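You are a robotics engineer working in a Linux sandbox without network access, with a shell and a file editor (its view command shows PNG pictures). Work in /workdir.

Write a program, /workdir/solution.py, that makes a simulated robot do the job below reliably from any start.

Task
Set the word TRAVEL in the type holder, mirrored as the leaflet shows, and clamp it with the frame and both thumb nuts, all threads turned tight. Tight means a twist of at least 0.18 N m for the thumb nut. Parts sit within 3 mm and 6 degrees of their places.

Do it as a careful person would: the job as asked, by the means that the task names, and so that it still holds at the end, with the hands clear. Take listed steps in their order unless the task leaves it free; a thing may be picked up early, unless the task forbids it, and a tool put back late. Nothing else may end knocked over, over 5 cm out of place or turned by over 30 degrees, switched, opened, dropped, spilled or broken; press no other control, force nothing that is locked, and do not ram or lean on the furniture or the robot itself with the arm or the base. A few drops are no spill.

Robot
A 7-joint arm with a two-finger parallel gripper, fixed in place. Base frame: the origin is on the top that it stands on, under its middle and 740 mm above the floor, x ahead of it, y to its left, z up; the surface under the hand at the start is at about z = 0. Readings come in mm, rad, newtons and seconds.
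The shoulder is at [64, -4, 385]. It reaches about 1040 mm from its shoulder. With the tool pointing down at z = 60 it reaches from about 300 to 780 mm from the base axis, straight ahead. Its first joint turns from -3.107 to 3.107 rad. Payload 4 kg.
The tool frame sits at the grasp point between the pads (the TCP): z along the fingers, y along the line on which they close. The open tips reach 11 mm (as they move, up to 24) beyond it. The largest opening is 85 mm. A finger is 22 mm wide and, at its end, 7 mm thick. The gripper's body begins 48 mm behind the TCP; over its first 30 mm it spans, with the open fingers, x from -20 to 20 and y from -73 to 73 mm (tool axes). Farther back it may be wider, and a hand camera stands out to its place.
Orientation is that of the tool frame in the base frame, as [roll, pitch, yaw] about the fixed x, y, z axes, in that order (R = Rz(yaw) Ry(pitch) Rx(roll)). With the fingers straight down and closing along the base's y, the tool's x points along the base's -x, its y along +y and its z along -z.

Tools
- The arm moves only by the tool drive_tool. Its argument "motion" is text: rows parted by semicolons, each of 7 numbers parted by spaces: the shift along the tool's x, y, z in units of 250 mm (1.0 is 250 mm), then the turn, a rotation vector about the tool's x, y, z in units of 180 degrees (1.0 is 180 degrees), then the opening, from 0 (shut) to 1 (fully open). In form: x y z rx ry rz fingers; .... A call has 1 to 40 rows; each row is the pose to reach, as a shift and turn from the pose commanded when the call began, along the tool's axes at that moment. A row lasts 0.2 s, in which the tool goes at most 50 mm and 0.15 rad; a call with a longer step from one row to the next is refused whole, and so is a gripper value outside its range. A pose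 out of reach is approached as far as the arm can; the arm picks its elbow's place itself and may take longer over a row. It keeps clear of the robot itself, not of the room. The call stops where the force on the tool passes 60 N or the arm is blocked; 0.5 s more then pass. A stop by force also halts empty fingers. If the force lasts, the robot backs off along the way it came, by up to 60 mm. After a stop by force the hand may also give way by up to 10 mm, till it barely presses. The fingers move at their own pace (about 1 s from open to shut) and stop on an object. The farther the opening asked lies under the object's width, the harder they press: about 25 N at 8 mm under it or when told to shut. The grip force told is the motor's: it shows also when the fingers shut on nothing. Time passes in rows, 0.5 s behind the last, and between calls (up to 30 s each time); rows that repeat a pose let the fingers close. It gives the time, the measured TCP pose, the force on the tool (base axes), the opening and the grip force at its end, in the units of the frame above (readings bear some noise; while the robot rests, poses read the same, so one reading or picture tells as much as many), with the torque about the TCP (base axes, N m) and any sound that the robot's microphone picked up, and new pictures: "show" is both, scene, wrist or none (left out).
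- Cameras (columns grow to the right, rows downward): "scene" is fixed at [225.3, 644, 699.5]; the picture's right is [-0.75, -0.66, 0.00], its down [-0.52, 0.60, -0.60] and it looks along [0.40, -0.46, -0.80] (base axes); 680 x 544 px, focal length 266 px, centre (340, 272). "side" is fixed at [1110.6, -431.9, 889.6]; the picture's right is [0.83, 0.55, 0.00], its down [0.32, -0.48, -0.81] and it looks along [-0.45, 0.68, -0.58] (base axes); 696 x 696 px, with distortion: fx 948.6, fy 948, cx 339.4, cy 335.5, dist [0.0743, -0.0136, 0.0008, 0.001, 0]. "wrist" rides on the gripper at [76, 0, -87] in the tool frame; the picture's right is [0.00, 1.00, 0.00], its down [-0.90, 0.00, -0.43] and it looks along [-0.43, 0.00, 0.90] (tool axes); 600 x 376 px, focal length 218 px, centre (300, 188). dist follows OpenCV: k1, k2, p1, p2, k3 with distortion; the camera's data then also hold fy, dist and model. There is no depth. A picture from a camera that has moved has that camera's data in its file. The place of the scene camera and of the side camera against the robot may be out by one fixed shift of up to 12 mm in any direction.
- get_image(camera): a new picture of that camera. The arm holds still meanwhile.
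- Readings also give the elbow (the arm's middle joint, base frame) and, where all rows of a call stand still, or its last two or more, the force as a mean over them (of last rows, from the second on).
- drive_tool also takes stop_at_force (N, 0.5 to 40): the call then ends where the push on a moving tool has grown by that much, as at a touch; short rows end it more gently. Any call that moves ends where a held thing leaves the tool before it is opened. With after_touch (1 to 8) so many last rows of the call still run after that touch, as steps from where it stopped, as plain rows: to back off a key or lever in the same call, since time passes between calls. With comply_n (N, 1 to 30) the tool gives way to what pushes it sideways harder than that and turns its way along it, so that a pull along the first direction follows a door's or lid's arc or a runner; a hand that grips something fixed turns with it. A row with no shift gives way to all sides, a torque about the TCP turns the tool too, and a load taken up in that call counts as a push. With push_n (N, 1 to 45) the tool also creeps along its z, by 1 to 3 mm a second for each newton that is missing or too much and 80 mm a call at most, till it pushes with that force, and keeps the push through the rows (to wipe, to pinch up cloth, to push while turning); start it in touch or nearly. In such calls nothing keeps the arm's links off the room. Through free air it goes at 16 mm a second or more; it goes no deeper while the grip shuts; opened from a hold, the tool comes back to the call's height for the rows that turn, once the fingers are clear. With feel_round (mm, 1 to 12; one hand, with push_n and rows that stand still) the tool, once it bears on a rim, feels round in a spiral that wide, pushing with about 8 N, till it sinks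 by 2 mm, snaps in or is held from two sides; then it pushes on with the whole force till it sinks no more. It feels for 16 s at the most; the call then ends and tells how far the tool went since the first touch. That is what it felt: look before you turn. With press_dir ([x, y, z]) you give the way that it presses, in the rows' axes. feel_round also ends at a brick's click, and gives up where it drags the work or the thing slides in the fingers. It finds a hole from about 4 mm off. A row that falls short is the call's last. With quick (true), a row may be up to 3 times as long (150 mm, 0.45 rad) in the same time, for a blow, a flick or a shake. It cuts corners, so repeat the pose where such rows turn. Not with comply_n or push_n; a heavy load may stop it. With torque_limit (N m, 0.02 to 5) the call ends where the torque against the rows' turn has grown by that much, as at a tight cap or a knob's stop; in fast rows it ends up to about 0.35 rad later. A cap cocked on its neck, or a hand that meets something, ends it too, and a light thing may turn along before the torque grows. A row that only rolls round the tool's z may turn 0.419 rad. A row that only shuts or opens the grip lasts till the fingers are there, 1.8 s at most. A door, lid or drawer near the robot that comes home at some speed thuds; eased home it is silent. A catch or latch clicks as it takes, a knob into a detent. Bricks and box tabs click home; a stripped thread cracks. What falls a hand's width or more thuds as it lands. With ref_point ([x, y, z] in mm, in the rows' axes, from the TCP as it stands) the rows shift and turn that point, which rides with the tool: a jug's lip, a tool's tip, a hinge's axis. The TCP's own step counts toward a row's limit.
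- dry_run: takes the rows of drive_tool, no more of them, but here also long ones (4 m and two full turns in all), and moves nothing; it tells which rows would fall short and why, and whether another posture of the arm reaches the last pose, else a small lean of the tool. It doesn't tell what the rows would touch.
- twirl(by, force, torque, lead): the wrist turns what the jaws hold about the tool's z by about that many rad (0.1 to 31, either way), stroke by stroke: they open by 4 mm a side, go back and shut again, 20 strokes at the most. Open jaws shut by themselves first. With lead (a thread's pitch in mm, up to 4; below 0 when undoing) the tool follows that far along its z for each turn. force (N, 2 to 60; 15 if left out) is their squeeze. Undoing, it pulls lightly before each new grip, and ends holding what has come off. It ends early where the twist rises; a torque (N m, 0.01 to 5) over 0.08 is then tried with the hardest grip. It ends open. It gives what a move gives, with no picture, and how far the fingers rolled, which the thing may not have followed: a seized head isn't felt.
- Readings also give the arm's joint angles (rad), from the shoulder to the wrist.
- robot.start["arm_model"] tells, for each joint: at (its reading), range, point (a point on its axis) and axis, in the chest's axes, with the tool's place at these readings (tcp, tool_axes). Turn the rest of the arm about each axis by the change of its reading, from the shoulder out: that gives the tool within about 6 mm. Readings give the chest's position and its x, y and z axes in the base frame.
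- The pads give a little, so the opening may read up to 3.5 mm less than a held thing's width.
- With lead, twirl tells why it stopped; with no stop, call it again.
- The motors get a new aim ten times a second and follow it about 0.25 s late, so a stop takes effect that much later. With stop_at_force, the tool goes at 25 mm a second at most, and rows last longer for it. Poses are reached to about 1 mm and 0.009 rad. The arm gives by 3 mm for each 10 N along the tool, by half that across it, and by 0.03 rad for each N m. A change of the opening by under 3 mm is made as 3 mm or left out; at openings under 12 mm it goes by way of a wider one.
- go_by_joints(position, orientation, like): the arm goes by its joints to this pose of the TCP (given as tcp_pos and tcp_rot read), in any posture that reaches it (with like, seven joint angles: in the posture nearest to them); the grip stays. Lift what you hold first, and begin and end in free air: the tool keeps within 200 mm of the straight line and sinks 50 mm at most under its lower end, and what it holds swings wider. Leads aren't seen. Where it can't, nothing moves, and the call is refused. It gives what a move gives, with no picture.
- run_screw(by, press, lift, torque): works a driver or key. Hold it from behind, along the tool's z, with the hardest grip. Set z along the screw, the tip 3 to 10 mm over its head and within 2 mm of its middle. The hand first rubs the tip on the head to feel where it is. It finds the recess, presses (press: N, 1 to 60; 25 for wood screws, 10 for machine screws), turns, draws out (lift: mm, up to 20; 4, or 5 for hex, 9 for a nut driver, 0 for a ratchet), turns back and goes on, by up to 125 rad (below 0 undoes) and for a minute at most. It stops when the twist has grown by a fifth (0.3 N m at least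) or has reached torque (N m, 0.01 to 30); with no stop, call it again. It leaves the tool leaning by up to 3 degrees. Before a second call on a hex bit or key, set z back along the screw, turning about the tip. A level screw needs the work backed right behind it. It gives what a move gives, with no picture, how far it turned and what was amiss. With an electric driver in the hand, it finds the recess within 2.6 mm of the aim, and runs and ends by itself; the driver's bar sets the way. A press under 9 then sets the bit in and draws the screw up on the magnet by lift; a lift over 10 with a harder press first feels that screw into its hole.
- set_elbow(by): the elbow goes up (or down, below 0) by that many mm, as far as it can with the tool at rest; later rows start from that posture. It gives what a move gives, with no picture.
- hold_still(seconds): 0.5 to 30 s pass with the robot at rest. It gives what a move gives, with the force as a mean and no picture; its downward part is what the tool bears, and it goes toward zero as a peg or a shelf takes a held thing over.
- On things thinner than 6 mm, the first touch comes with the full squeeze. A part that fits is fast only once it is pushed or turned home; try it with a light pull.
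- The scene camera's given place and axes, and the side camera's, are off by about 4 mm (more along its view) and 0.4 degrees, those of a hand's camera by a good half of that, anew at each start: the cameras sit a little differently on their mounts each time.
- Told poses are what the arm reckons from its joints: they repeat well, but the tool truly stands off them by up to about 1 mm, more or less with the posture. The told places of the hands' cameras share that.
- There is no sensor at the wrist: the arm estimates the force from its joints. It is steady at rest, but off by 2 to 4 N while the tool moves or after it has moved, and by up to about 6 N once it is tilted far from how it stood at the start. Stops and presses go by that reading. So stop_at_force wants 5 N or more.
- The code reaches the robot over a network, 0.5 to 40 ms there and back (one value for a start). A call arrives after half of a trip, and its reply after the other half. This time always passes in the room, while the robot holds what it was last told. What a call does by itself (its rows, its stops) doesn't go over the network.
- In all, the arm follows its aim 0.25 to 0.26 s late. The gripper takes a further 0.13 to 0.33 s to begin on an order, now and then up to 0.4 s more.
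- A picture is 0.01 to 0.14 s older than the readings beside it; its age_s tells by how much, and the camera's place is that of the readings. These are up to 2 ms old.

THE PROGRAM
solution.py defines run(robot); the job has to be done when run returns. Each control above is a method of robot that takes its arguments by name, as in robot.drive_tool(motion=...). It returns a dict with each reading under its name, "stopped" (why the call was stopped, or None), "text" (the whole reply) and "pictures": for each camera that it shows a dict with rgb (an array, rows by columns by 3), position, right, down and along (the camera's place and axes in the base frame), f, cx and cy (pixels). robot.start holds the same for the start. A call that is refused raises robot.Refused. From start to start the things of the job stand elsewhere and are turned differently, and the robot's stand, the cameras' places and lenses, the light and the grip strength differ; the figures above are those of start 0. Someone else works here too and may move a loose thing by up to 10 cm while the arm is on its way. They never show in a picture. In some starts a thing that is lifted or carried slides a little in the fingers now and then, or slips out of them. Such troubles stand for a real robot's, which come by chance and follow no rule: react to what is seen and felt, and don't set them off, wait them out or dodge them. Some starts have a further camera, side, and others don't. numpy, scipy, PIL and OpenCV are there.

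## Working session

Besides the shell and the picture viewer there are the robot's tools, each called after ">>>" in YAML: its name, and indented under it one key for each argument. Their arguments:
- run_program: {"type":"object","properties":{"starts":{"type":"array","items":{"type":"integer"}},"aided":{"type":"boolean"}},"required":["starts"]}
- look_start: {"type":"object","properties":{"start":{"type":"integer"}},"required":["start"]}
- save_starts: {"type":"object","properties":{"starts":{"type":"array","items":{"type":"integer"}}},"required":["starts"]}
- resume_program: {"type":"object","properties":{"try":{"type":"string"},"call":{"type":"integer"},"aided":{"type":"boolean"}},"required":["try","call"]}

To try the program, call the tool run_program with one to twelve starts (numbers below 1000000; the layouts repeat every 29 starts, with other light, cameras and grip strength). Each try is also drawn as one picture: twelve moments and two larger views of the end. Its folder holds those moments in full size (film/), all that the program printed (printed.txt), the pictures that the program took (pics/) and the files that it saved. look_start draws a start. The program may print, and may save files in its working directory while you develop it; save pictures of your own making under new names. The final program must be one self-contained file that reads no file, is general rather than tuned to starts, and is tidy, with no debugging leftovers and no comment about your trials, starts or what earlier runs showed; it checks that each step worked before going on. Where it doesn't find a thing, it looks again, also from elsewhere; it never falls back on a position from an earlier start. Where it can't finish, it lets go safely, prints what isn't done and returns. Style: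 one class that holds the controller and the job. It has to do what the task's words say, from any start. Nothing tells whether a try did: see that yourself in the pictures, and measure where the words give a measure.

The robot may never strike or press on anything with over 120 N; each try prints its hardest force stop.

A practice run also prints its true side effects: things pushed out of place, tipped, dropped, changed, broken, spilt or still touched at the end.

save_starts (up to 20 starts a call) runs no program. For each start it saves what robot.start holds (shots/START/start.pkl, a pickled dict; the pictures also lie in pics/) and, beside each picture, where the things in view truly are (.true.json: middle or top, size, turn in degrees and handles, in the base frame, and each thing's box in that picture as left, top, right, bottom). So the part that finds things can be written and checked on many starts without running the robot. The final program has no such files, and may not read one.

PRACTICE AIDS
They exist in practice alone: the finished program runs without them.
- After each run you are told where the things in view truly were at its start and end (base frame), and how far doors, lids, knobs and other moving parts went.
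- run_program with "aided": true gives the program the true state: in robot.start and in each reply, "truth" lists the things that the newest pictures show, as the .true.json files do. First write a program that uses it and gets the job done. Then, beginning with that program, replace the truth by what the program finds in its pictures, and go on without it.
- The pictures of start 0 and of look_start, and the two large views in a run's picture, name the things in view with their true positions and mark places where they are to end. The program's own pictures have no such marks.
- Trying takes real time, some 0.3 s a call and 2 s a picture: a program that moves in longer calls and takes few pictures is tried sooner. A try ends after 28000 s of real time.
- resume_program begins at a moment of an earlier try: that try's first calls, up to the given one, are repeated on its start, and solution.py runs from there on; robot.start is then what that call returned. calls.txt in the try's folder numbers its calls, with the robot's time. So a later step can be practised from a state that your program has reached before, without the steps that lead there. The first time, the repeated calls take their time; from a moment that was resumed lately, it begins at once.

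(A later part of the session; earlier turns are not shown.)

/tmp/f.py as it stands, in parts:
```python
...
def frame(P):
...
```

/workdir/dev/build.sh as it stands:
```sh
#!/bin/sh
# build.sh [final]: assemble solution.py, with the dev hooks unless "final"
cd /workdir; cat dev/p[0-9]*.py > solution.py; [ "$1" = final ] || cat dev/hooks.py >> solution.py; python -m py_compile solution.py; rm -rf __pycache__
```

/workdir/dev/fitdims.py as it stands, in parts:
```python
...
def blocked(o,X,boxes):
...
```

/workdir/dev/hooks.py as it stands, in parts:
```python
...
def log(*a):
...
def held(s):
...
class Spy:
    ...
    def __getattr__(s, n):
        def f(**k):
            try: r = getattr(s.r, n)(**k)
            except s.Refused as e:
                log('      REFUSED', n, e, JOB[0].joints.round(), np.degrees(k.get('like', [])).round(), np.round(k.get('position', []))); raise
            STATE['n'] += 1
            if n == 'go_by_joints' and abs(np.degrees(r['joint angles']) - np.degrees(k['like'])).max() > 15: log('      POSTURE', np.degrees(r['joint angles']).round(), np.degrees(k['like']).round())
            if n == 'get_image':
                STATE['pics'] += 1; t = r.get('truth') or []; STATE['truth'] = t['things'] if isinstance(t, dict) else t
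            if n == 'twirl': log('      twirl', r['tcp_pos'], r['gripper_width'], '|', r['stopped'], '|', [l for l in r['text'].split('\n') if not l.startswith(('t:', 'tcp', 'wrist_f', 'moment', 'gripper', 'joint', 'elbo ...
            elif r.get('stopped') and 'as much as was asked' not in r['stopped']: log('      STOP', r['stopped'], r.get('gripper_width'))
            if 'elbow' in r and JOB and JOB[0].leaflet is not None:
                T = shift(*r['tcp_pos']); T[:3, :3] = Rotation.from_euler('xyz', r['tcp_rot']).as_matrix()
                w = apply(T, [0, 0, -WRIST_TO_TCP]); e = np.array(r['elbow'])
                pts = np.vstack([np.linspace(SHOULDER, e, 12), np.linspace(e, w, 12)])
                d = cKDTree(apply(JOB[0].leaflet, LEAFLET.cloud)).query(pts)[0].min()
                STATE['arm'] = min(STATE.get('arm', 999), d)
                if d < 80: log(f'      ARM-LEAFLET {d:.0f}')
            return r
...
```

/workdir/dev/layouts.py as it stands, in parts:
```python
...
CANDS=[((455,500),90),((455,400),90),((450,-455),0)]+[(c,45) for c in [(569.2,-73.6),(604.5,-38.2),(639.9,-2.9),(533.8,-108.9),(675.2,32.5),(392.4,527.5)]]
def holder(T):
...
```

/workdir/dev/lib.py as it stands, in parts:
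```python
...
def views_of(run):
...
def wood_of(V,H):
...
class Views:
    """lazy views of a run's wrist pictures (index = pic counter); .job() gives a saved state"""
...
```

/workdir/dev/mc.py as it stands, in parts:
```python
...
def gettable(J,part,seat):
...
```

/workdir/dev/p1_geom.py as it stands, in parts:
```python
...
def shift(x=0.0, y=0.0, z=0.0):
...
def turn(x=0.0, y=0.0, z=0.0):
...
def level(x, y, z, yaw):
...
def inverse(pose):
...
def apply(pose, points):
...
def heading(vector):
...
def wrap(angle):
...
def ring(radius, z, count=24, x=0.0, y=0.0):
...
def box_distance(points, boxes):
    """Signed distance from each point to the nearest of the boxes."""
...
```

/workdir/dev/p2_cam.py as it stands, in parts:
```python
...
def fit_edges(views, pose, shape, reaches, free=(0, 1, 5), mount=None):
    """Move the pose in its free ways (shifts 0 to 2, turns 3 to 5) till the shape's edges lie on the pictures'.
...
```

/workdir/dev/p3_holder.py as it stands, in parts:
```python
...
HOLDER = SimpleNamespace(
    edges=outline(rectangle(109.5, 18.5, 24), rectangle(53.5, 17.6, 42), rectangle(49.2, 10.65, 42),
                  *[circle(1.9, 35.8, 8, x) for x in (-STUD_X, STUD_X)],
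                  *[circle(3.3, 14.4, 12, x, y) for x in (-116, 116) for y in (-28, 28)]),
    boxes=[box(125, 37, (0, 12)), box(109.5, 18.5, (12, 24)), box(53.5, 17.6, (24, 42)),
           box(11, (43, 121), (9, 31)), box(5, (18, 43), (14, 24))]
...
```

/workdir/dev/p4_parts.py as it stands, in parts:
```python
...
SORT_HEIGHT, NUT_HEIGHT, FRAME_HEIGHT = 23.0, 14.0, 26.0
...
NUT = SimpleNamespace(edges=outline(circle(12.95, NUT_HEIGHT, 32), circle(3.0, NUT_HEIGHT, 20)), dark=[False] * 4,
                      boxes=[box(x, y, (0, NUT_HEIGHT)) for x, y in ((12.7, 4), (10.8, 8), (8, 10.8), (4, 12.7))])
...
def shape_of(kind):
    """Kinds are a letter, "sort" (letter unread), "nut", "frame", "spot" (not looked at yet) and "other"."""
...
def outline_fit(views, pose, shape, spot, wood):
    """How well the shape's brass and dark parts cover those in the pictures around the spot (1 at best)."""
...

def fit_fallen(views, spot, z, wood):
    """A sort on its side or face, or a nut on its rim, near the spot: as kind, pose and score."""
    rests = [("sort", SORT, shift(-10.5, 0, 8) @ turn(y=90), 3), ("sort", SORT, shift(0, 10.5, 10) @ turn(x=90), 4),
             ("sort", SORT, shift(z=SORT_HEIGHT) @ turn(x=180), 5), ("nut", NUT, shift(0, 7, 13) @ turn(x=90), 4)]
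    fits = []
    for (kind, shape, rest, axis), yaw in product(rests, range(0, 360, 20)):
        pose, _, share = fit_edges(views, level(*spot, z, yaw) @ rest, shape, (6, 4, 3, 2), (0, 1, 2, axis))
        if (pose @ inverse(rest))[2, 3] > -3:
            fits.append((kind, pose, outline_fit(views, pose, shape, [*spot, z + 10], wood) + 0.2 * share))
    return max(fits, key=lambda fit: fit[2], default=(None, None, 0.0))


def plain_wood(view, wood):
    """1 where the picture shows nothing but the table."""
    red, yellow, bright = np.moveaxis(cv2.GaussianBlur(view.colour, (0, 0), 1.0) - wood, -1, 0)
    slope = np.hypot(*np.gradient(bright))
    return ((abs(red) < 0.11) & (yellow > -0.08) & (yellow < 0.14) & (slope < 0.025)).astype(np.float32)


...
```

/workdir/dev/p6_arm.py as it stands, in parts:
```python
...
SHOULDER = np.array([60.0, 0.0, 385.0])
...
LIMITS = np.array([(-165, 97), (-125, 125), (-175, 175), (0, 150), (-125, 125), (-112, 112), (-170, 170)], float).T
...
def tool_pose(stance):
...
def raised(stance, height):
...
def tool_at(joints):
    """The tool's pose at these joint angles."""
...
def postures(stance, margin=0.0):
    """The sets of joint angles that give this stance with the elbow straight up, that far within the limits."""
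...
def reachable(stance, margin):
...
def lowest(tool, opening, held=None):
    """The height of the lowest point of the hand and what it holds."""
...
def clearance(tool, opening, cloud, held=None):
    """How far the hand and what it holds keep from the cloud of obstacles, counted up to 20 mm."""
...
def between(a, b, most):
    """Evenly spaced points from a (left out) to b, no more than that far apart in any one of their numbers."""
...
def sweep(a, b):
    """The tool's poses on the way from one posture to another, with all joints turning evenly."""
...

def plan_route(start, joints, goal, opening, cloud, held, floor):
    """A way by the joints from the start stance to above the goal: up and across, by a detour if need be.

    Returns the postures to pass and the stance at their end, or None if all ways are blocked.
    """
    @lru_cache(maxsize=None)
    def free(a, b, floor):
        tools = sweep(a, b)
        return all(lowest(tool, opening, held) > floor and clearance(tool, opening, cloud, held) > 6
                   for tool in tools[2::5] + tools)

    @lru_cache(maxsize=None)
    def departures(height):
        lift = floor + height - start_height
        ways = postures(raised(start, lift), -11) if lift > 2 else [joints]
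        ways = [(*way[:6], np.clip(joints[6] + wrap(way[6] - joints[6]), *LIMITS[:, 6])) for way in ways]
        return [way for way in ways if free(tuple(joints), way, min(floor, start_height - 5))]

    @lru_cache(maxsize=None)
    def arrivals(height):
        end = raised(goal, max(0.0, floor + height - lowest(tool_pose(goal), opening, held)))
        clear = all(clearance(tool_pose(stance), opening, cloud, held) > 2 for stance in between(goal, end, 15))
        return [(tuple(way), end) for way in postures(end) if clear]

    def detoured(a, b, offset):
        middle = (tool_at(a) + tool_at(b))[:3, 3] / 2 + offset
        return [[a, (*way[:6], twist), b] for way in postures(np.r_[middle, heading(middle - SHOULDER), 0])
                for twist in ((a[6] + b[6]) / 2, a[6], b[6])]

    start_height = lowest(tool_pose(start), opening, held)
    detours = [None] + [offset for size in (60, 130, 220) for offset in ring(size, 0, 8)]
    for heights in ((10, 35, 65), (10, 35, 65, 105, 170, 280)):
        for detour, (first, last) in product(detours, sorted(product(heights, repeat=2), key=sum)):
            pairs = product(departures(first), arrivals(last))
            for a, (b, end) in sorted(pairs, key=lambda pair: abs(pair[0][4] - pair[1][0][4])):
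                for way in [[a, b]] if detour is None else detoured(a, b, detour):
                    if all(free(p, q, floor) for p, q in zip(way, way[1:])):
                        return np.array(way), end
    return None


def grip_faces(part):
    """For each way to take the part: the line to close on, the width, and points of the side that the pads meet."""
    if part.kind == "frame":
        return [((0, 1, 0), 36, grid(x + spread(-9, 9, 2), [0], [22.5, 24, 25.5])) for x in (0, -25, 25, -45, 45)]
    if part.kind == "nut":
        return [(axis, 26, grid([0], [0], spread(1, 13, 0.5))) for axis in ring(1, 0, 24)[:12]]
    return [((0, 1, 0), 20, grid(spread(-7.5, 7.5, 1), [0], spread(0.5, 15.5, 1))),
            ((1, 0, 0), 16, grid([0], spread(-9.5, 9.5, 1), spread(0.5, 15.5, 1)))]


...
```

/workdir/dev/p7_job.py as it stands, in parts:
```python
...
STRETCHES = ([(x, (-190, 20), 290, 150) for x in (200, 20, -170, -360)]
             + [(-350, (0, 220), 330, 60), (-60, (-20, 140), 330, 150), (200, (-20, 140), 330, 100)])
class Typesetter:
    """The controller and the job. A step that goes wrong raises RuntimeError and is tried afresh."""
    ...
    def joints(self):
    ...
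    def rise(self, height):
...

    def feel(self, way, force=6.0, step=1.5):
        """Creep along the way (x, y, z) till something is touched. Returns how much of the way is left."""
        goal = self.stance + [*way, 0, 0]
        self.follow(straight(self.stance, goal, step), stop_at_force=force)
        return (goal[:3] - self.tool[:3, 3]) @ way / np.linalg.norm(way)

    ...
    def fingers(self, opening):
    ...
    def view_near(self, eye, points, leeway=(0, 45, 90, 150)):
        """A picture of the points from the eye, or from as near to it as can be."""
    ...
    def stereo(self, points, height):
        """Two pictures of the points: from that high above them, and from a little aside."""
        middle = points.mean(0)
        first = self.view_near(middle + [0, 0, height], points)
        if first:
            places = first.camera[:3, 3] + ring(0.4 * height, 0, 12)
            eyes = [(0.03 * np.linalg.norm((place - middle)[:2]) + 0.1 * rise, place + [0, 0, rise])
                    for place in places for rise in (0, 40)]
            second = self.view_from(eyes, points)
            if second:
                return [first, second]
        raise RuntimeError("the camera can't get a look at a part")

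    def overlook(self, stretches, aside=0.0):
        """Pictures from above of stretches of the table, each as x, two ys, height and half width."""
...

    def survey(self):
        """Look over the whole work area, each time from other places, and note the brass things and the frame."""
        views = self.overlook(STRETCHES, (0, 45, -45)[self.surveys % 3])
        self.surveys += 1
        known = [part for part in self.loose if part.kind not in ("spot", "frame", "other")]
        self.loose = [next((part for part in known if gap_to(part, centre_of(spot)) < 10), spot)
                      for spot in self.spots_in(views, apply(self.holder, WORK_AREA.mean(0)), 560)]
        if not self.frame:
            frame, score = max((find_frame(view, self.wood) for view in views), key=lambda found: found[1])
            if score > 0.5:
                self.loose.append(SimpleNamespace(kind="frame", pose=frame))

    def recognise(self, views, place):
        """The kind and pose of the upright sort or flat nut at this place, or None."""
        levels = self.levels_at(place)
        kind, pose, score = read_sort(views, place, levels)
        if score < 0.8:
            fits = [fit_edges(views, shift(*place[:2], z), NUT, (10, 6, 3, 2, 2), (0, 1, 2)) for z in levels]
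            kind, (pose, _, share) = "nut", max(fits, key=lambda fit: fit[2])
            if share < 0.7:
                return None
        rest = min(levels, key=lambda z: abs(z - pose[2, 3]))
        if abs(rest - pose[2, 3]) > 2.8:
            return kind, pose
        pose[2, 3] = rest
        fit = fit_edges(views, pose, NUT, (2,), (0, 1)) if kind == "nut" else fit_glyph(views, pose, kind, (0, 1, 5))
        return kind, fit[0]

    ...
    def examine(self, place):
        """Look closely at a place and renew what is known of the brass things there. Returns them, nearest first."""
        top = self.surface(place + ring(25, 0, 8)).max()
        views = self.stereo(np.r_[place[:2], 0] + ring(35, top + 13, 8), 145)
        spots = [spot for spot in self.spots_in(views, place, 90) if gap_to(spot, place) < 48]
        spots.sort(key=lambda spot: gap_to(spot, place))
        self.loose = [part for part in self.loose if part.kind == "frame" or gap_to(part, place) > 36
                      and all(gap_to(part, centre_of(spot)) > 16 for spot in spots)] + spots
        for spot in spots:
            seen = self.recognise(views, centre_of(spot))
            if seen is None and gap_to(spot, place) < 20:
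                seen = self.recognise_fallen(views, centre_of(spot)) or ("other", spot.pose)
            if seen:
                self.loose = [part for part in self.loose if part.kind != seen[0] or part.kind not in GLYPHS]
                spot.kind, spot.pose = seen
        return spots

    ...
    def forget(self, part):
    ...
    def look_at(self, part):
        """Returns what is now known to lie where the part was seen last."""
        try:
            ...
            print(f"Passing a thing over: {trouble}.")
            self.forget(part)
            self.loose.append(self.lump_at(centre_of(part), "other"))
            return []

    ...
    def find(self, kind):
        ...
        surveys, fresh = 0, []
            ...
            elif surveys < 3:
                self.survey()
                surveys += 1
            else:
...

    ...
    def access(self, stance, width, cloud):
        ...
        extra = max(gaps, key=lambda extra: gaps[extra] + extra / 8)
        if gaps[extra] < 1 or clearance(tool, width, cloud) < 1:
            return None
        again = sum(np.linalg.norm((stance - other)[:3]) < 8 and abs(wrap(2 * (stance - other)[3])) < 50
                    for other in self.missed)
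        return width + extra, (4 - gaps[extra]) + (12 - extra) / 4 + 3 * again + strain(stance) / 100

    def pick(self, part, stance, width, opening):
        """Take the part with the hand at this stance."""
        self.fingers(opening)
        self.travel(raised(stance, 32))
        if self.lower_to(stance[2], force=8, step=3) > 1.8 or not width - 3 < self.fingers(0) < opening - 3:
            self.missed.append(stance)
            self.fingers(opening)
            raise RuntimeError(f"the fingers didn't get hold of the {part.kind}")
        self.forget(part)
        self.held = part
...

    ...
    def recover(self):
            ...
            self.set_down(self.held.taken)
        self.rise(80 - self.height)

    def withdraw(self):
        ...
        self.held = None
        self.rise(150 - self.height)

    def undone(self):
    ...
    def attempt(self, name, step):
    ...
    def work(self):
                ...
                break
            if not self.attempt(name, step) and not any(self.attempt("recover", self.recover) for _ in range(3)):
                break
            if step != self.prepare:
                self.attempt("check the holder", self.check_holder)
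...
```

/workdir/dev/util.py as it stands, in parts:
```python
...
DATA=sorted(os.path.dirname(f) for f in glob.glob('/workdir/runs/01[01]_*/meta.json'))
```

View /tmp/a.png

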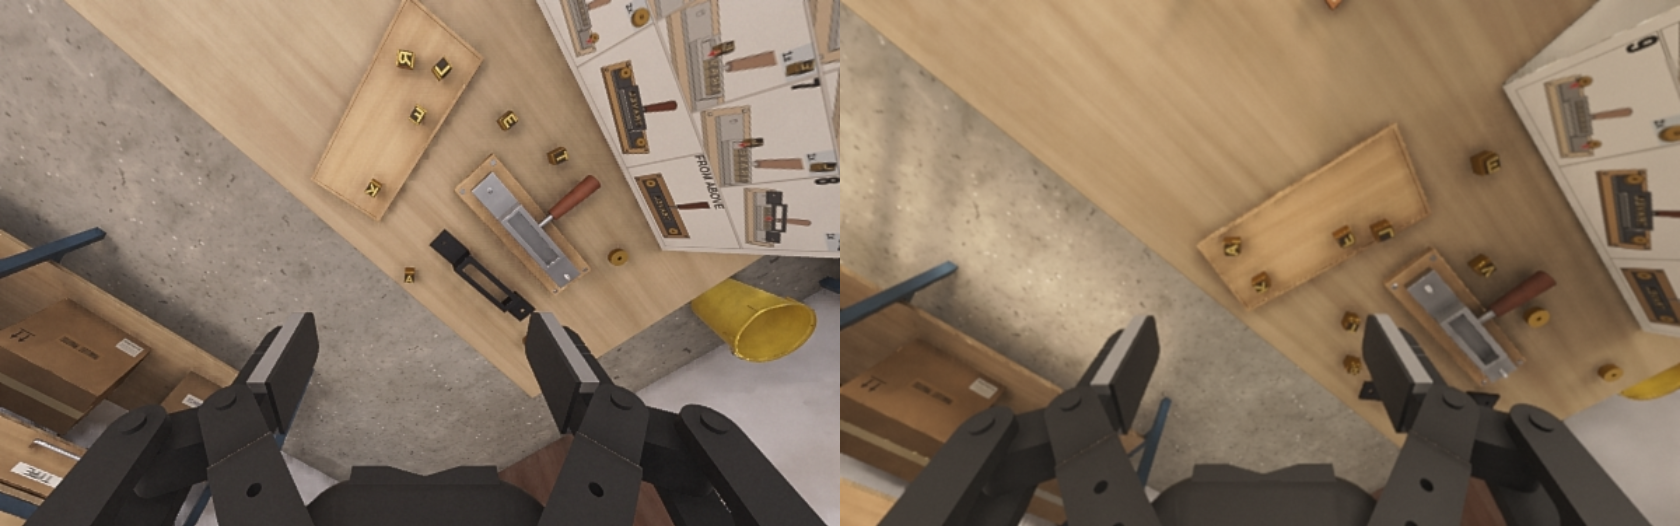

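```bash
cd /workdir && cat > /tmp/t2.py <<'EOF'
import sys
src=open('/workdir/dev/mc.py').read().split("if __name__")[0]; exec(src)
rng=np.random.default_rng(int(sys.argv[1])); res=Counter(); t0=time.time()
while time.time()-t0<480:
    (hx,hy),hyaw=layouts.CANDS[rng.integers(len(layouts.CANDS))]
    J=Typesetter.__new__(Typesetter); J.holder=level(hx,hy,0,hyaw)
    J.leaflet=J.holder@level(rng.uniform(-90,30),rng.uniform(233,278),0,rng.uniform(-11,11))@shift(0,-96.5)
    J.loose=[];J.row=[];J.nuts={};J.frame=None;J.missed=[];J.held=None
    if rng.random()<.7: loc=[-rng.uniform(232,300),rng.uniform(-20,130),0]
    else: loc=[rng.uniform(-230,230),-rng.uniform(22,60),0]
    p=apply(J.leaflet,loc)
    if np.hypot(*p[:2])<280 or box_distance(apply(inverse(J.holder),[p+[0,0,15]]),HOLDER.boxes)[0]<30: continue
    part=SimpleNamespace(kind='L' if rng.random()<.8 else 'nut',pose=level(*p,rng.uniform(-180,180))); J.loose=[part]
    r=gettable(J,part,J.holder@shift(0,0,42)); res[''.join(c for c in r if not c.isdigit())]+=1
    if 'NO' in r: print(r,part.kind,(hx,hy,hyaw),'leaflet',np.round(loc[:2]),'base',p[:2].round(),'r',round(np.hypot(p[0]-60,p[1])),flush=True)
print(res)
EOF
python /tmp/t2.py 1 > /tmp/t2.out 2>&1 &
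cd /workdir; grep -n "recognise_fallen\|examine \|-> .*sort" runs/021_start28/log.txt | head -30; sed -n 1,60p dev/util.py
```

```text
11:      examine [[515.2, -330.5, 14.5]] t=56 call=32 pic=15
13:      examine [[407.4, -390.4, 14.5]] t=64 call=36 pic=17
15:      examine [[485.3, -528.2, 14.5]] t=66 call=40 pic=19
16:        recognise_fallen [[<view>, <view>], [485.3, -528.2, 14.5]] t=72 call=45 pic=21
17:        -> [sort, <(4, 4)>] 
18:      -> [<sort [29.3, -67.3, 8.9] -39.9 fallen>] 
19:      examine [[365.5, -528.2, 14.5]] t=88 call=53 pic=25
21:      examine [[347.5, -609.0, 14.5]] t=96 call=57 pic=27
40:      examine [[365.2, -524.9, 13.6]] t=135 call=79 pic=32
59:      examine [[257.7, -453.3, 14.5]] t=178 call=101 pic=37
61:      examine [[257.7, -564.1, 14.5]] t=181 call=105 pic=39
63:      examine [[84.0, -390.4, 14.5]] t=184 call=109 pic=41
65:      examine [[30.1, -333.5, 14.5]] t=189 call=114 pic=43
66:        recognise_fallen [[<view>, <view>], [45.1, -342.5, 14.5]] t=192 call=118 pic=45
68:      examine [[63.0, -270.6, 14.5]] t=192 call=118 pic=45
70:      examine [[173.8, -219.7, 14.5]] t=198 call=122 pic=47
83:      examine [[220.8, -395.3, 19.4]] t=244 call=142 pic=51
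102:      examine [[408.3, -387.3, 13.6]] t=290 call=165 pic=56
121:      examine [[79.9, -389.3, 19.6]] t=347 call=187 pic=61
140:      examine [[344.9, -611.1, 13.6]] t=395 call=210 pic=66
191:      examine [[515.5, -330.5, 7.0]] t=525 call=276 pic=80
222:      -> None <spot [-418.5, 120.3, 0.0] 0.1>0.28 <spot [-385.6, 186.2, 0.0] 0.1>0.22 <K [-190.2, -109.0, 6.0] -0.5> <F [-190.7, 3.3, 6.0] -0.3> <sort [29.3, -67.3, 8.9] -39.9 fallen> <spot [438.1, 37.8, 0.0] 0.1>0.02
223:      examine [[63.0, -267.6, 14.5]] t=802 call=331 pic=95
225:      examine [[30.1, -333.5, 14.5]] t=810 call=337 pic=97
227:      examine [[48.1, -342.5, 14.5]] t=813 call=341 pic=99
228:        recognise_fallen [[<view>, <view>], [48.1, -342.5, 14.5]] t=816 call=345 pic=101
230:      examine [[886.6, -417.4, 14.5]] t=816 call=345 pic=101
233:      -> None <spot [-415.5, 120.3, 0.0] 0.1>0.26 <K [-190.2, -109.0, 6.0] -0.5> <F [-190.7, 3.3, 6.0] -0.3> <sort [29.3, -67.3, 8.9] -39.9 fallen> <spot [303.3, 61.5, 0.0] 0.1>0.20 <spot [429.1, 46.8, 0.0] 0.1>0.02
234:      examine [[751.8, -393.4, 14.5]] t=848 call=368 pic=110
236:      examine [[33.1, -333.5, 14.5]] t=852 call=372 pic=112
import pickle,cv2,numpy as np
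def load(path): return pickle.load(open(path,'rb'))
def bgr(p): return np.ascontiguousarray(p['rgb'][:,:,::-1])
def sheet(ims,cols,path='/tmp/a.png',scale=1):
    ims=list(ims); h=max(i.shape[0] for i in ims); w=max(i.shape[1] for i in ims)
    ims=[cv2.copyMakeBorder(i if i.ndim==3 else cv2.cvtColor(i,cv2.COLOR_GRAY2BGR),0,h-i.shape[0],0,w-i.shape[1],0) for i in ims]
    while len(ims)%cols: ims.append(ims[0]*0)
    im=np.vstack([np.hstack(ims[k:k+cols]) for k in range(0,len(ims),cols)])
    if scale!=1: im=cv2.resize(im,None,fx=scale,fy=scale,interpolation=cv2.INTER_CUBIC if scale>1 else cv2.INTER_AREA)
    cv2.imwrite(path,im)
def proj(p,X):
    d=np.asarray(X,float)-p['position']; z=d@p['along']
    return np.stack([p['cx']+p['f']*(d@p['right'])/z,p['cy']+p['f']*(d@p['down'])/z],-1)
def ortho(p,c,yaw,z,w,h,res):
    a=np.radians(yaw); ex=np.array([np.cos(a),np.sin(a),0]); ey=np.array([-np.sin(a),np.cos(a),0])
    xs=(np.arange(int(w/res))+.5)*res-w/2; ys=h/2-(np.arange(int(h/res))+.5)*res
    X=np.array([c[0],c[1],z])+xs[None,:,None]*ex+ys[:,None,None]*ey
    uv=proj(p,X).astype(np.float32)
    return cv2.remap(bgr(p),uv[...,0]-.5,uv[...,1]-.5,cv2.INTER_CUBIC)
import glob,json,os
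def loadpic(png):
    d=json.load(open(png[:-4]+'.json')); d={k:(np.array(v) if isinstance(v,list) else v) for k,v in d.items()}
    d['rgb']=np.ascontiguousarray(cv2.imread(png)[:,:,::-1]); d['file']=png; return d
def dataset(run):
    m=json.load(open(run+'/meta.json')); fs=sorted(glob.glob(run+'/pics/*_wrist.png'))[1:]
    for f,t in zip(fs,m['tags']): t['pic']=loadpic(f)
    return m
DATA=sorted(os.path.dirname(f) for f in glob.glob('/workdir/runs/01[01]_*/meta.json'))
```

```bash
cd /workdir && cat /tmp/t2.out; cat > /tmp/t3.py <<'EOF'
exec(open('/workdir/dev/lib.py').read())
def test(views,place,wood,name,levels=(0,)):
    fits=[fit_edges(views, shift(*place[:2], z), NUT, (10, 6, 3, 2, 2), (0, 1, 2)) for z in levels]
    pose,_,share=max(fits,key=lambda f:f[2])
    print(f"{name:28s} share {share:.2f} z {pose[2,3]:5.1f} outline {outline_fit(views,pose,NUT,[*place[:2],10],wood):.2f}",flush=True)
V=Views('021_start28'); test([V[20],V[21]],[485.3,-528.2],V.st.wood,'28 nut')
for run in DATA:
    m,W=views_of(run); H=m.get('holder')
    if H is None: continue
    wood=wood_of(W,H); C=[v for v in W if v.tag=='close']
    for a,b in zip(C[::2],C[1::2]):
        t=a.info
        if 'nut' in t['name'] or t.get('tilt') or 'letter a' in t['name']: test([a,b],np.array(t['centre'])+[2,-2,0],wood,os.path.basename(run)+' '+t['name']+str(t.get('tilt')))
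EOF
timeout 500 python /tmp/t3.py
```

```text
carry9 NOROUTE L (450, -455, 0) leaflet [-237.  124.] base [ 193. -207.] r 246
NONE L (392.4, 527.5, 45) leaflet [-238.  124.] base [ 22. 485.] r 487
NONE L (392.4, 527.5, 45) leaflet [-251.   63.] base [-15. 509.] r 515
carry9 NOROUTE L (455, 400, 90) leaflet [-239.   51.] base [260. 131.] r 239
carry8 NOWAYBACK L (450, -455, 0) leaflet [-238.   36.] base [ 166. -294.] r 312
NONE L (392.4, 527.5, 45) leaflet [-238.  116.] base [  5. 548.] r 550
carry7 NOWAYBACK nut (455, 500, 90) leaflet [-267.   99.] base [210. 241.] r 284
carry9 NOWAYBACK L (455, 500, 90) leaflet [-239.   62.] base [206. 208.] r 254
carry4 NOWAYBACK L (639.9, -2.9, 45) leaflet [-292.   30.] base [288. -66.] r 237
carry10 NOWAYBACK L (639.9, -2.9, 45) leaflet [-235.   52.] base [311. -73.] r 262
carry5 NOWAYBACK nut (675.2, 32.5, 45) leaflet [-286.   50.] base [297. -48.] r 242
carry9 NOWAYBACK nut (455, 500, 90) leaflet [-237.   82.] base [210. 250.] r 292
NONE nut (392.4, 527.5, 45) leaflet [-273.  111.] base [-38. 448.] r 459
NONE L (392.4, 527.5, 45) leaflet [-255.  126.] base [ 28. 525.] r 525
carry6 NOWAYBACK L (455, 500, 90) leaflet [-270.   98.] base [248. 223.] r 291
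set NOWAYBACK nut (675.2, 32.5, 45) leaflet [-291.   41.] base [333. -81.] r 285
carry7 NOWAYBACK L (455, 500, 90) leaflet [-283.  106.] base [247. 242.] r 306
NONE L (392.4, 527.5, 45) leaflet [-277.   81.] base [-41. 477.] r 488
set NOWAYBACK L (639.9, -2.9, 45) leaflet [-255.    8.] base [314. -39.] r 257
carry17 NOROUTE L (392.4, 527.5, 45) leaflet [-284.   93.] base [ -3. 532.] r 535
carry7 NOROUTE nut (455, 500, 90) leaflet [-252.  107.] base [248. 177.] r 259
carry13 NOROUTE L (604.5, -38.2, 45) leaflet [-240.   84.] base [270. -76.] r 223
carry5 NOROUTE nut (639.9, -2.9, 45) leaflet [-289.   57.] base [270. -78.] r 224
carry8 NOROUTE L (450, -455, 0) leaflet [-249.  118.] base [ 222. -220.] r 273
NONE L (455, 500, 90) leaflet [-249.  116.] base [119. 267.] r 273
carry14 NOWAYBACK L (455, 500, 90) leaflet [-236.  103.] base [219. 197.] r 253
carry17 NOROUTE L (455, 400, 90) leaflet [-235.   96.] base [222. 179.] r 242
carry29 NOWAYBACK L (455, 400, 90) leaflet [-233.   35.] base [244. 176.] r 255
carry8 NOWAYBACK nut (675.2, 32.5, 45) leaflet [-275.  123.] base [274.  79.] r 228
NONE L (392.4, 527.5, 45) leaflet [-287.  104.] base [-45. 505.] r 516
carry12 NOROUTE L (455, 500, 90) leaflet [-239.   41.] base [240. 181.] r 255
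NONE nut (392.4, 527.5, 45) leaflet [-241.  115.] base [  6. 506.] r 509
carry5 NOWAYBACK L (533.8, -108.9, 45) leaflet [-251.   14.] base [ 258. -230.] r 304
carry8 NOROUTE nut (639.9, -2.9, 45) leaflet [-233.   77.] base [364. -11.] r 304
carry17 NOWAYBACK L (675.2, 32.5, 45) leaflet [-235.  128.] base [330.  47.] r 274
NONE L (392.4, 527.5, 45) leaflet [-242.  105.] base [ -9. 476.] r 481
carry5 NOWAYBACK nut (455, 500, 90) leaflet [-293.   73.] base [223. 182.] r 244
carry5 NOWAYBACK L (450, -455, 0) leaflet [-243.   31.] base [ 138. -275.] r 286
carry6 NOWAYBACK nut (455, 500, 90) leaflet [-269.   67.] base [248. 234.] r 300
NONE L (392.4, 527.5, 45) leaflet [-251.   58.] base [-28. 476.] r 484
NONE L (392.4, 527.5, 45) leaflet [-254.   52.] base [ 13. 491.] r 494
carry13 NOROUTE L (455, 500, 90) leaflet [-238.  110.] base [200. 281.] r 314
NONE L (455, 500, 90) leaflet [-238.  108.] base [144. 252.] r 266
carry9 NOWAYBACK L (675.2, 32.5, 45) leaflet [-248.   43.] base [344. -50.] r 288
carry4 NOWAYBACK L (675.2, 32.5, 45) leaflet [-266.   37.] base [340.  -2.] r 280
carry7 NOWAYBACK nut (675.2, 32.5, 45) leaflet [-246.   66.] base [328.  -6.] r 269
carry14 NOROUTE L (450, -455, 0) leaflet [-238.   54.] base [ 142. -265.] r 277
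NONE nut (392.4, 527.5, 45) leaflet [-242.  105.] base [ 23. 499.] r 500
carry7 NOROUTE nut (455, 500, 90) leaflet [-237.   84.] base [272. 283.] r 354
Counter({'set': 204, 'carry': 175, 'carry NOWAYBACK': 20, 'NONE': 14, 'carry NOROUTE': 13, 'set NOWAYBACK': 2})
28 nut                       share 0.65 z  -1.6 outline 0.81
010_start0 thumb nut0        share 1.00 z   0.6 outline 0.86
010_start0 thumb nut0        share 1.00 z  -0.1 outline 0.86
010_start0 letter a sort0    share 0.36 z  -8.4 outline -0.04
010_start17 thumb nut0       share 0.99 z   0.3 outline 0.86
010_start17 thumb nut0       share 0.97 z   0.4 outline 0.89
010_start17 letter a sort0   share 0.45 z   5.2 outline 0.28
010_start17 letter l sort90  share 0.22 z  -1.6 outline 0.59
010_start17 letter r sort90  share 0.27 z  -0.6 outline 0.69
010_start28 thumb nut0       share 0.99 z   0.4 outline 0.79
010_start28 thumb nut0       share 0.95 z   0.3 outline 0.80
011_start11 thumb nut0       share 0.99 z   0.8 outline 0.82
011_start11 thumb nut0       share 0.00 z   0.0 outline 0.00
011_start11 letter a sort0   share 0.48 z -10.9 outline -0.02
011_start2 thumb nut0        share 0.99 z   0.6 outline 0.69
011_start2 thumb nut0        share 1.00 z   0.5 outline 0.76
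011_start2 letter a sort0    share 0.26 z   3.8 outline -0.09
011_start21 thumb nut0       share 1.00 z   0.4 outline 0.85
011_start21 thumb nut0       share 1.00 z   1.0 outline 0.84
011_start21 letter a sort0   share 0.32 z  13.8 outline 0.21
011_start23 thumb nut0       share 0.97 z   0.3 outline 0.85
011_start23 thumb nut0       share 1.00 z   1.3 outline 0.82
011_start23 letter a sort0   share 0.43 z -11.1 outline 0.06
011_start4 thumb nut0        share 0.97 z   0.5 outline 0.88
011_start4 thumb nut0        share 1.00 z   0.3 outline 0.75
011_start4 letter a sort0    share 0.32 z  19.3 outline 0.19
011_start43 thumb nut0       share 1.00 z   1.0 outline 0.87
011_start43 thumb nut0       share 1.00 z   0.2 outline 0.86
011_start43 letter a sort0   share 0.34 z  11.5 outline 0.08
011_start43 letter v sort90  share 0.32 z   5.4 outline 0.60
011_start5 thumb nut0        share 0.99 z   0.6 outline 0.87
011_start5 thumb nut0        share 1.00 z   0.4 outline 0.62
011_start5 letter a sort0    share 0.41 z  -9.9 outline 0.02
011_start7 thumb nut0        share 0.90 z  -1.7 outline 0.87
011_start7 thumb nut0        share 0.99 z   0.5 outline 0.87
011_start7 letter a sort0    share 0.33 z  14.9 outline 0.05
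011_start8 thumb nut0        share 0.91 z  -1.0 outline 0.86
011_start8 thumb nut0        share 0.97 z  -0.5 outline 0.78
011_start8 letter a sort0    share 0.32 z  12.7 outline -0.09
```

```bash
cd /workdir && python - <<'EOF'
p='dev/p6_arm.py'; s=open(p).read()
old=s[s.index('def plan_route'):s.index('def grip_faces')]
new='''def plan_route(start, joints, goal, opening, cloud, held, floor):
    """A way by the joints from the start stance to near the goal: up and across, by a detour if need be.

    Returns the postures to pass and the stance at their end, or None if all ways are blocked.
    """
    @lru_cache(maxsize=None)
    def free(a, b, floor, gap=6):
        tools = sweep(a, b)
        return all(lowest(tool, opening, held) > floor and clearance(tool, opening, cloud, held) > gap
                   for tool in tools[2::5] + tools)

    @lru_cache(maxsize=None)
    def departures(x, y, height):
        lift = max(0.0, floor + height - start_height)
        ways = postures(start + [x, y, lift, 0, 0], -11) if lift > 2 or x or y else [joints]
        ways = [(*way[:6], np.clip(joints[6] + wrap(way[6] - joints[6]), *LIMITS[:, 6])) for way in ways]
        return [way for way in ways if free(tuple(joints), way, min(floor, start_height - 5), min(6, start_gap - 2))]

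    @lru_cache(maxsize=None)
    def arrivals(x, y, height):
        end = goal + [x, y, max(0.0, floor + height - lowest(tool_pose(goal), opening, held)), 0, 0]
        clear = all(reachable(stance, -4) and clearance(tool_pose(stance), opening, cloud, held) > 1
                    for stance in between(goal, end, 15))
        return [(tuple(way), end) for way in postures(end) if clear]

    def detoured(a, b, offset):
        middle = (tool_at(a) + tool_at(b))[:3, 3] / 2 + offset
        return [[a, (*way[:6], twist), b] for way in postures(np.r_[middle, heading(middle - SHOULDER), 0])
                for twist in ((a[6] + b[6]) / 2, a[6], b[6])]

    start_height = lowest(tool_pose(start), opening, held)
    start_gap = clearance(tool_pose(start), opening, cloud, held)
    detours = [None] + [offset for size in (60, 130, 220) for offset in ring(size, 0, 8)]
    low, high = ([(0, 0, height) for height in heights] for heights in ((10, 35, 65), (105, 170, 280)))
    aslant = [tuple(step) for size, height in ((45, 10), (100, 25)) for step in ring(size, height, 8)]
    for steps, bends in ((low, detours), (low + aslant, [None]), (low + high, detours), (low + aslant, detours)):
        ends = sorted(product(steps, repeat=2), key=lambda pair: np.linalg.norm(pair, axis=1).sum())
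        for detour, (first, last) in product(bends, ends):
            pairs = product(departures(*first), arrivals(*last))
            for a, (b, end) in sorted(pairs, key=lambda pair: abs(pair[0][4] - pair[1][0][4])):
                for way in [[a, b]] if detour is None else detoured(a, b, detour):
                    if all(free(p, q, floor) for p, q in zip(way, way[1:])):
                        return np.array(way), end
    return None


'''
s=s.replace(old,new); open(p,'w').write(s)

p='dev/p7_job.py'; s=open(p).read()
old=s[s.index("        again = sum(np.linalg.norm((stance - other)"):s.index("        self.forget(part)\n        self.held = part")]
print(old)
s=s.replace('''        if gaps[extra] < 1 or clearance(tool, width, cloud) < 1:
            return None
        again = sum(np.linalg.norm((stance - other)[:3]) < 8 and abs(wrap(2 * (stance - other)[3])) < 50
                    for other in self.missed)
''','''        again = sum(np.linalg.norm((stance - other)[:3]) < 8 and abs(wrap(2 * (stance - other)[3])) < 50
                    for other in self.missed)
        if gaps[extra] < 1 or clearance(tool, width, cloud) < 1 or again > 2:
            return None
''')
s=s.replace('''        """Take the part with the hand at this stance."""
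        self.fingers(opening)
''','''        """Take the part with the hand at this stance, which counts as a miss until the part is held."""
        self.missed.append(stance)
        self.fingers(opening)
''')
s=s.replace('''            self.missed.append(stance)
            self.fingers(opening)
            raise RuntimeError(f"the fingers didn't get hold of the {part.kind}")
''','''            self.fingers(opening)
            raise RuntimeError(f"the fingers didn't get hold of the {part.kind}")
        self.missed.pop()
''')
s=s.replace('''            if share < 0.7:
                return None
''','''            if share + outline_fit(views, pose, NUT, [*place[:2], pose[2, 3] + 10], self.wood).clip(0.5) < 1.2:
                return None
''')
s=s.replace('''    def survey(self):
        """Look over the whole work area, each time from other places, and note the brass things and the frame."""
        views = self.overlook(STRETCHES, (0, 45, -45)[self.surveys % 3])
        self.surveys += 1
        known = [part for part in self.loose if part.kind not in ("spot", "frame", "other")]
''','''    def survey(self, afresh):
        """Look over the whole work area, each time from other places, and note the brass things and the frame.

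        Unless it is done afresh, a part that still lies in its place keeps the kind that was read.
        """
        views = self.overlook(STRETCHES, (0, 45, -45)[self.surveys % 3])
        self.surveys += 1
        known = [] if afresh else [part for part in self.loose if part.kind not in ("spot", "frame", "other")]
''')
s=s.replace("                self.survey()\n","                self.survey(afresh=surveys > 1)\n")
s=s.replace("ring(35, top + 13, 8), 145)","ring(35, top + 13, 8), (160, 145, 130)[self.surveys % 3])")
open(p,'w').write(s)

p='dev/p4_parts.py'; s=open(p).read()
old=s[s.index('def fit_fallen'):s.index('def plain_wood')]
new='''def fit_fallen(views, spot, z, wood):
    """A sort on its side or face, or a nut on its rim or flat, near the spot: as kind, pose and score."""
    rests = [("sort", shift(-10.5, 0, 8) @ turn(y=90), 3), ("sort", shift(0, 10.5, 10) @ turn(x=90), 4),
             ("sort", shift(z=SORT_HEIGHT) @ turn(x=180), 5), ("nut", shift(0, 7, 13) @ turn(x=90), 4)]
    fits = []
    for (kind, rest, axis), yaw in [*product(rests, range(0, 360, 20)), (("nut", shift(), 5), 0)]:
        pose, _, share = fit_edges(views, level(*spot, z, yaw) @ rest, shape_of(kind), (6, 4, 3, 2), (0, 1, 2, axis))
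        if (pose @ inverse(rest))[2, 3] > -3:
            fits.append((kind, pose, outline_fit(views, pose, shape_of(kind), [*spot, z + 10], wood) + 0.2 * share))
    return max(fits, key=lambda fit: fit[2], default=(None, None, 0.0))


'''
s=s.replace(old,new); open(p,'w').write(s)
EOF
sed -i 's/if .NO. in r: print(r,/if "NO" in r or time.time()-t1>15: print(round(time.time()-t1),r,/; s/    r=gettable/    t1=time.time(); r=gettable/' /tmp/t2.py
python /tmp/t2.py 2 > /tmp/t2b.out 2>&1 & python /tmp/t2.py 1 > /tmp/t2.out 2>&1; wait; cat /tmp/t2.out /tmp/t2b.out
```

```text
        again = sum(np.linalg.norm((stance - other)[:3]) < 8 and abs(wrap(2 * (stance - other)[3])) < 50
                    for other in self.missed)
        return width + extra, (4 - gaps[extra]) + (12 - extra) / 4 + 3 * again + strain(stance) / 100

    def pick(self, part, stance, width, opening):
        """Take the part with the hand at this stance."""
        self.fingers(opening)
        self.travel(raised(stance, 32))
        if self.lower_to(stance[2], force=8, step=3) > 1.8 or not width - 3 < self.fingers(0) < opening - 3:
            self.missed.append(stance)
            self.fingers(opening)
            raise RuntimeError(f"the fingers didn't get hold of the {part.kind}")

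3 NONE L (392.4, 527.5, 45) leaflet [-238.  124.] base [ 22. 485.] r 487
2 NONE L (392.4, 527.5, 45) leaflet [-251.   63.] base [-15. 509.] r 515
2 NONE L (392.4, 527.5, 45) leaflet [-238.  116.] base [  5. 548.] r 550
4 carry5 NOWAYBACK nut (675.2, 32.5, 45) leaflet [-286.   50.] base [297. -48.] r 242
1 NONE nut (392.4, 527.5, 45) leaflet [-273.  111.] base [-38. 448.] r 459
3 NONE L (392.4, 527.5, 45) leaflet [-255.  126.] base [ 28. 525.] r 525
2 NONE L (392.4, 527.5, 45) leaflet [-277.   81.] base [-41. 477.] r 488
4 carry5 NOWAYBACK nut (639.9, -2.9, 45) leaflet [-289.   57.] base [270. -78.] r 224
2 NONE L (455, 500, 90) leaflet [-249.  116.] base [119. 267.] r 273
22 carry17 L (455, 400, 90) leaflet [-235.   96.] base [222. 179.] r 242
1 NONE L (392.4, 527.5, 45) leaflet [-287.  104.] base [-45. 505.] r 516
1 NONE nut (392.4, 527.5, 45) leaflet [-241.  115.] base [  6. 506.] r 509
2 NONE L (392.4, 527.5, 45) leaflet [-242.  105.] base [ -9. 476.] r 481
1 NONE L (392.4, 527.5, 45) leaflet [-251.   58.] base [-28. 476.] r 484
2 NONE L (392.4, 527.5, 45) leaflet [-254.   52.] base [ 13. 491.] r 494
2 NONE L (455, 500, 90) leaflet [-238.  108.] base [144. 252.] r 266
2 NONE nut (392.4, 527.5, 45) leaflet [-242.  105.] base [ 23. 499.] r 500
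2 NONE L (639.9, -2.9, 45) leaflet [-232.   51.] base [301.   8.] r 241
58 carry18 L (675.2, 32.5, 45) leaflet [-242.   87.] base [294.  63.] r 242
Counter({'carry': 217, 'set': 216, 'NONE': 15, 'carry NOWAYBACK': 2})
3 NONE L (392.4, 527.5, 45) leaflet [-266.  117.] base [ 39. 540.] r 540
1 NONE nut (392.4, 527.5, 45) leaflet [-269.  122.] base [-25. 476.] r 483
3 NONE L (392.4, 527.5, 45) leaflet [-248.  123.] base [  8. 516.] r 518
2 NONE L (392.4, 527.5, 45) leaflet [-261.   54.] base [ -0. 497.] r 501
3 NONE L (392.4, 527.5, 45) leaflet [-232.   71.] base [ 95. 527.] r 528
2 NONE L (392.4, 527.5, 45) leaflet [-249.  113.] base [-24. 520.] r 527
2 NONE L (450, -455, 0) leaflet [-232.   62.] base [ 239. -180.] r 254
2 NONE L (392.4, 527.5, 45) leaflet [-273.   93.] base [ 16. 550.] r 552
2 NONE L (455, 500, 90) leaflet [-236.  115.] base [187. 283.] r 310
2 NONE L (392.4, 527.5, 45) leaflet [-242.  111.] base [-15. 530.] r 535
2 NONE L (392.4, 527.5, 45) leaflet [-262.  114.] base [ -2. 463.] r 467
22 carry14 L (639.9, -2.9, 45) leaflet [-238.   78.] base [285.  29.] r 227
0 NONE nut (392.4, 527.5, 45) leaflet [209. -23.] base [405. 823.] r 893
1 NONE L (392.4, 527.5, 45) leaflet [-286.  104.] base [-46. 485.] r 497
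2 NONE nut (392.4, 527.5, 45) leaflet [-240.   85.] base [ 21. 459.] r 461
3 NONE L (392.4, 527.5, 45) leaflet [-244.  120.] base [ 45. 534.] r 534
3 NONE L (392.4, 527.5, 45) leaflet [-233.   71.] base [ 50. 426.] r 426
1 NONE nut (455, 500, 90) leaflet [-238.   56.] base [181. 218.] r 249
2 NONE L (392.4, 527.5, 45) leaflet [-247.  123.] base [-28. 520.] r 528
Counter({'set': 239, 'carry': 227, 'NONE': 18})
```

```bash
cd /workdir && python - <<'EOF'
p='dev/p7_job.py'; s=open(p).read()
s=s.replace("ring(35, top + 13, 8), (160, 145, 130)[self.surveys % 3])","ring(35, top + 13, 8), 145)")
s=s.replace('''        first = self.view_near(middle + [0, 0, height], points)
''','''        first = self.view_near(middle + [(25, 0, -25)[self.surveys % 3], 0, height], points)
''')
s=s.replace('''    def feel(self, way, force=6.0, step=1.5):''','''    def rise_to(self, height):
        """Lift the hand's lowest point to that height, or as near to it as the arm reaches."""
        lifts = np.arange(height - self.height, 0, -10)
        self.rise(next((lift for lift in lifts if reachable(raised(self.stance, lift), 0)), 0))

    def feel(self, way, force=6.0, step=1.5):''')
s=s.replace("        self.rise(80 - self.height)\n","        self.rise_to(80)\n").replace("        self.rise(150 - self.height)\n","        self.rise_to(150)\n")
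s=s.replace('''            if not self.attempt(name, step) and not any(self.attempt("recover", self.recover) for _ in range(3)):
                break
''','''            if not any(self.attempt(*way) for way in [(name, step)] + [("recover", self.recover)] * 3) and self.held:
                break
''')
open(p,'w').write(s)
p='dev/hooks.py'; s=open(p).read()
s=s.replace("log('      twirl', r['tcp_pos'], r['gripper_width'],","log('      twirl', r['tcp_pos'], np.degrees(r['joint angles']).round(), r['gripper_width'], r.get('fingers rolled'), r.get('strokes'),")
open(p,'w').write(s)
EOF
sh dev/build.sh
```

```text
(no output)
```

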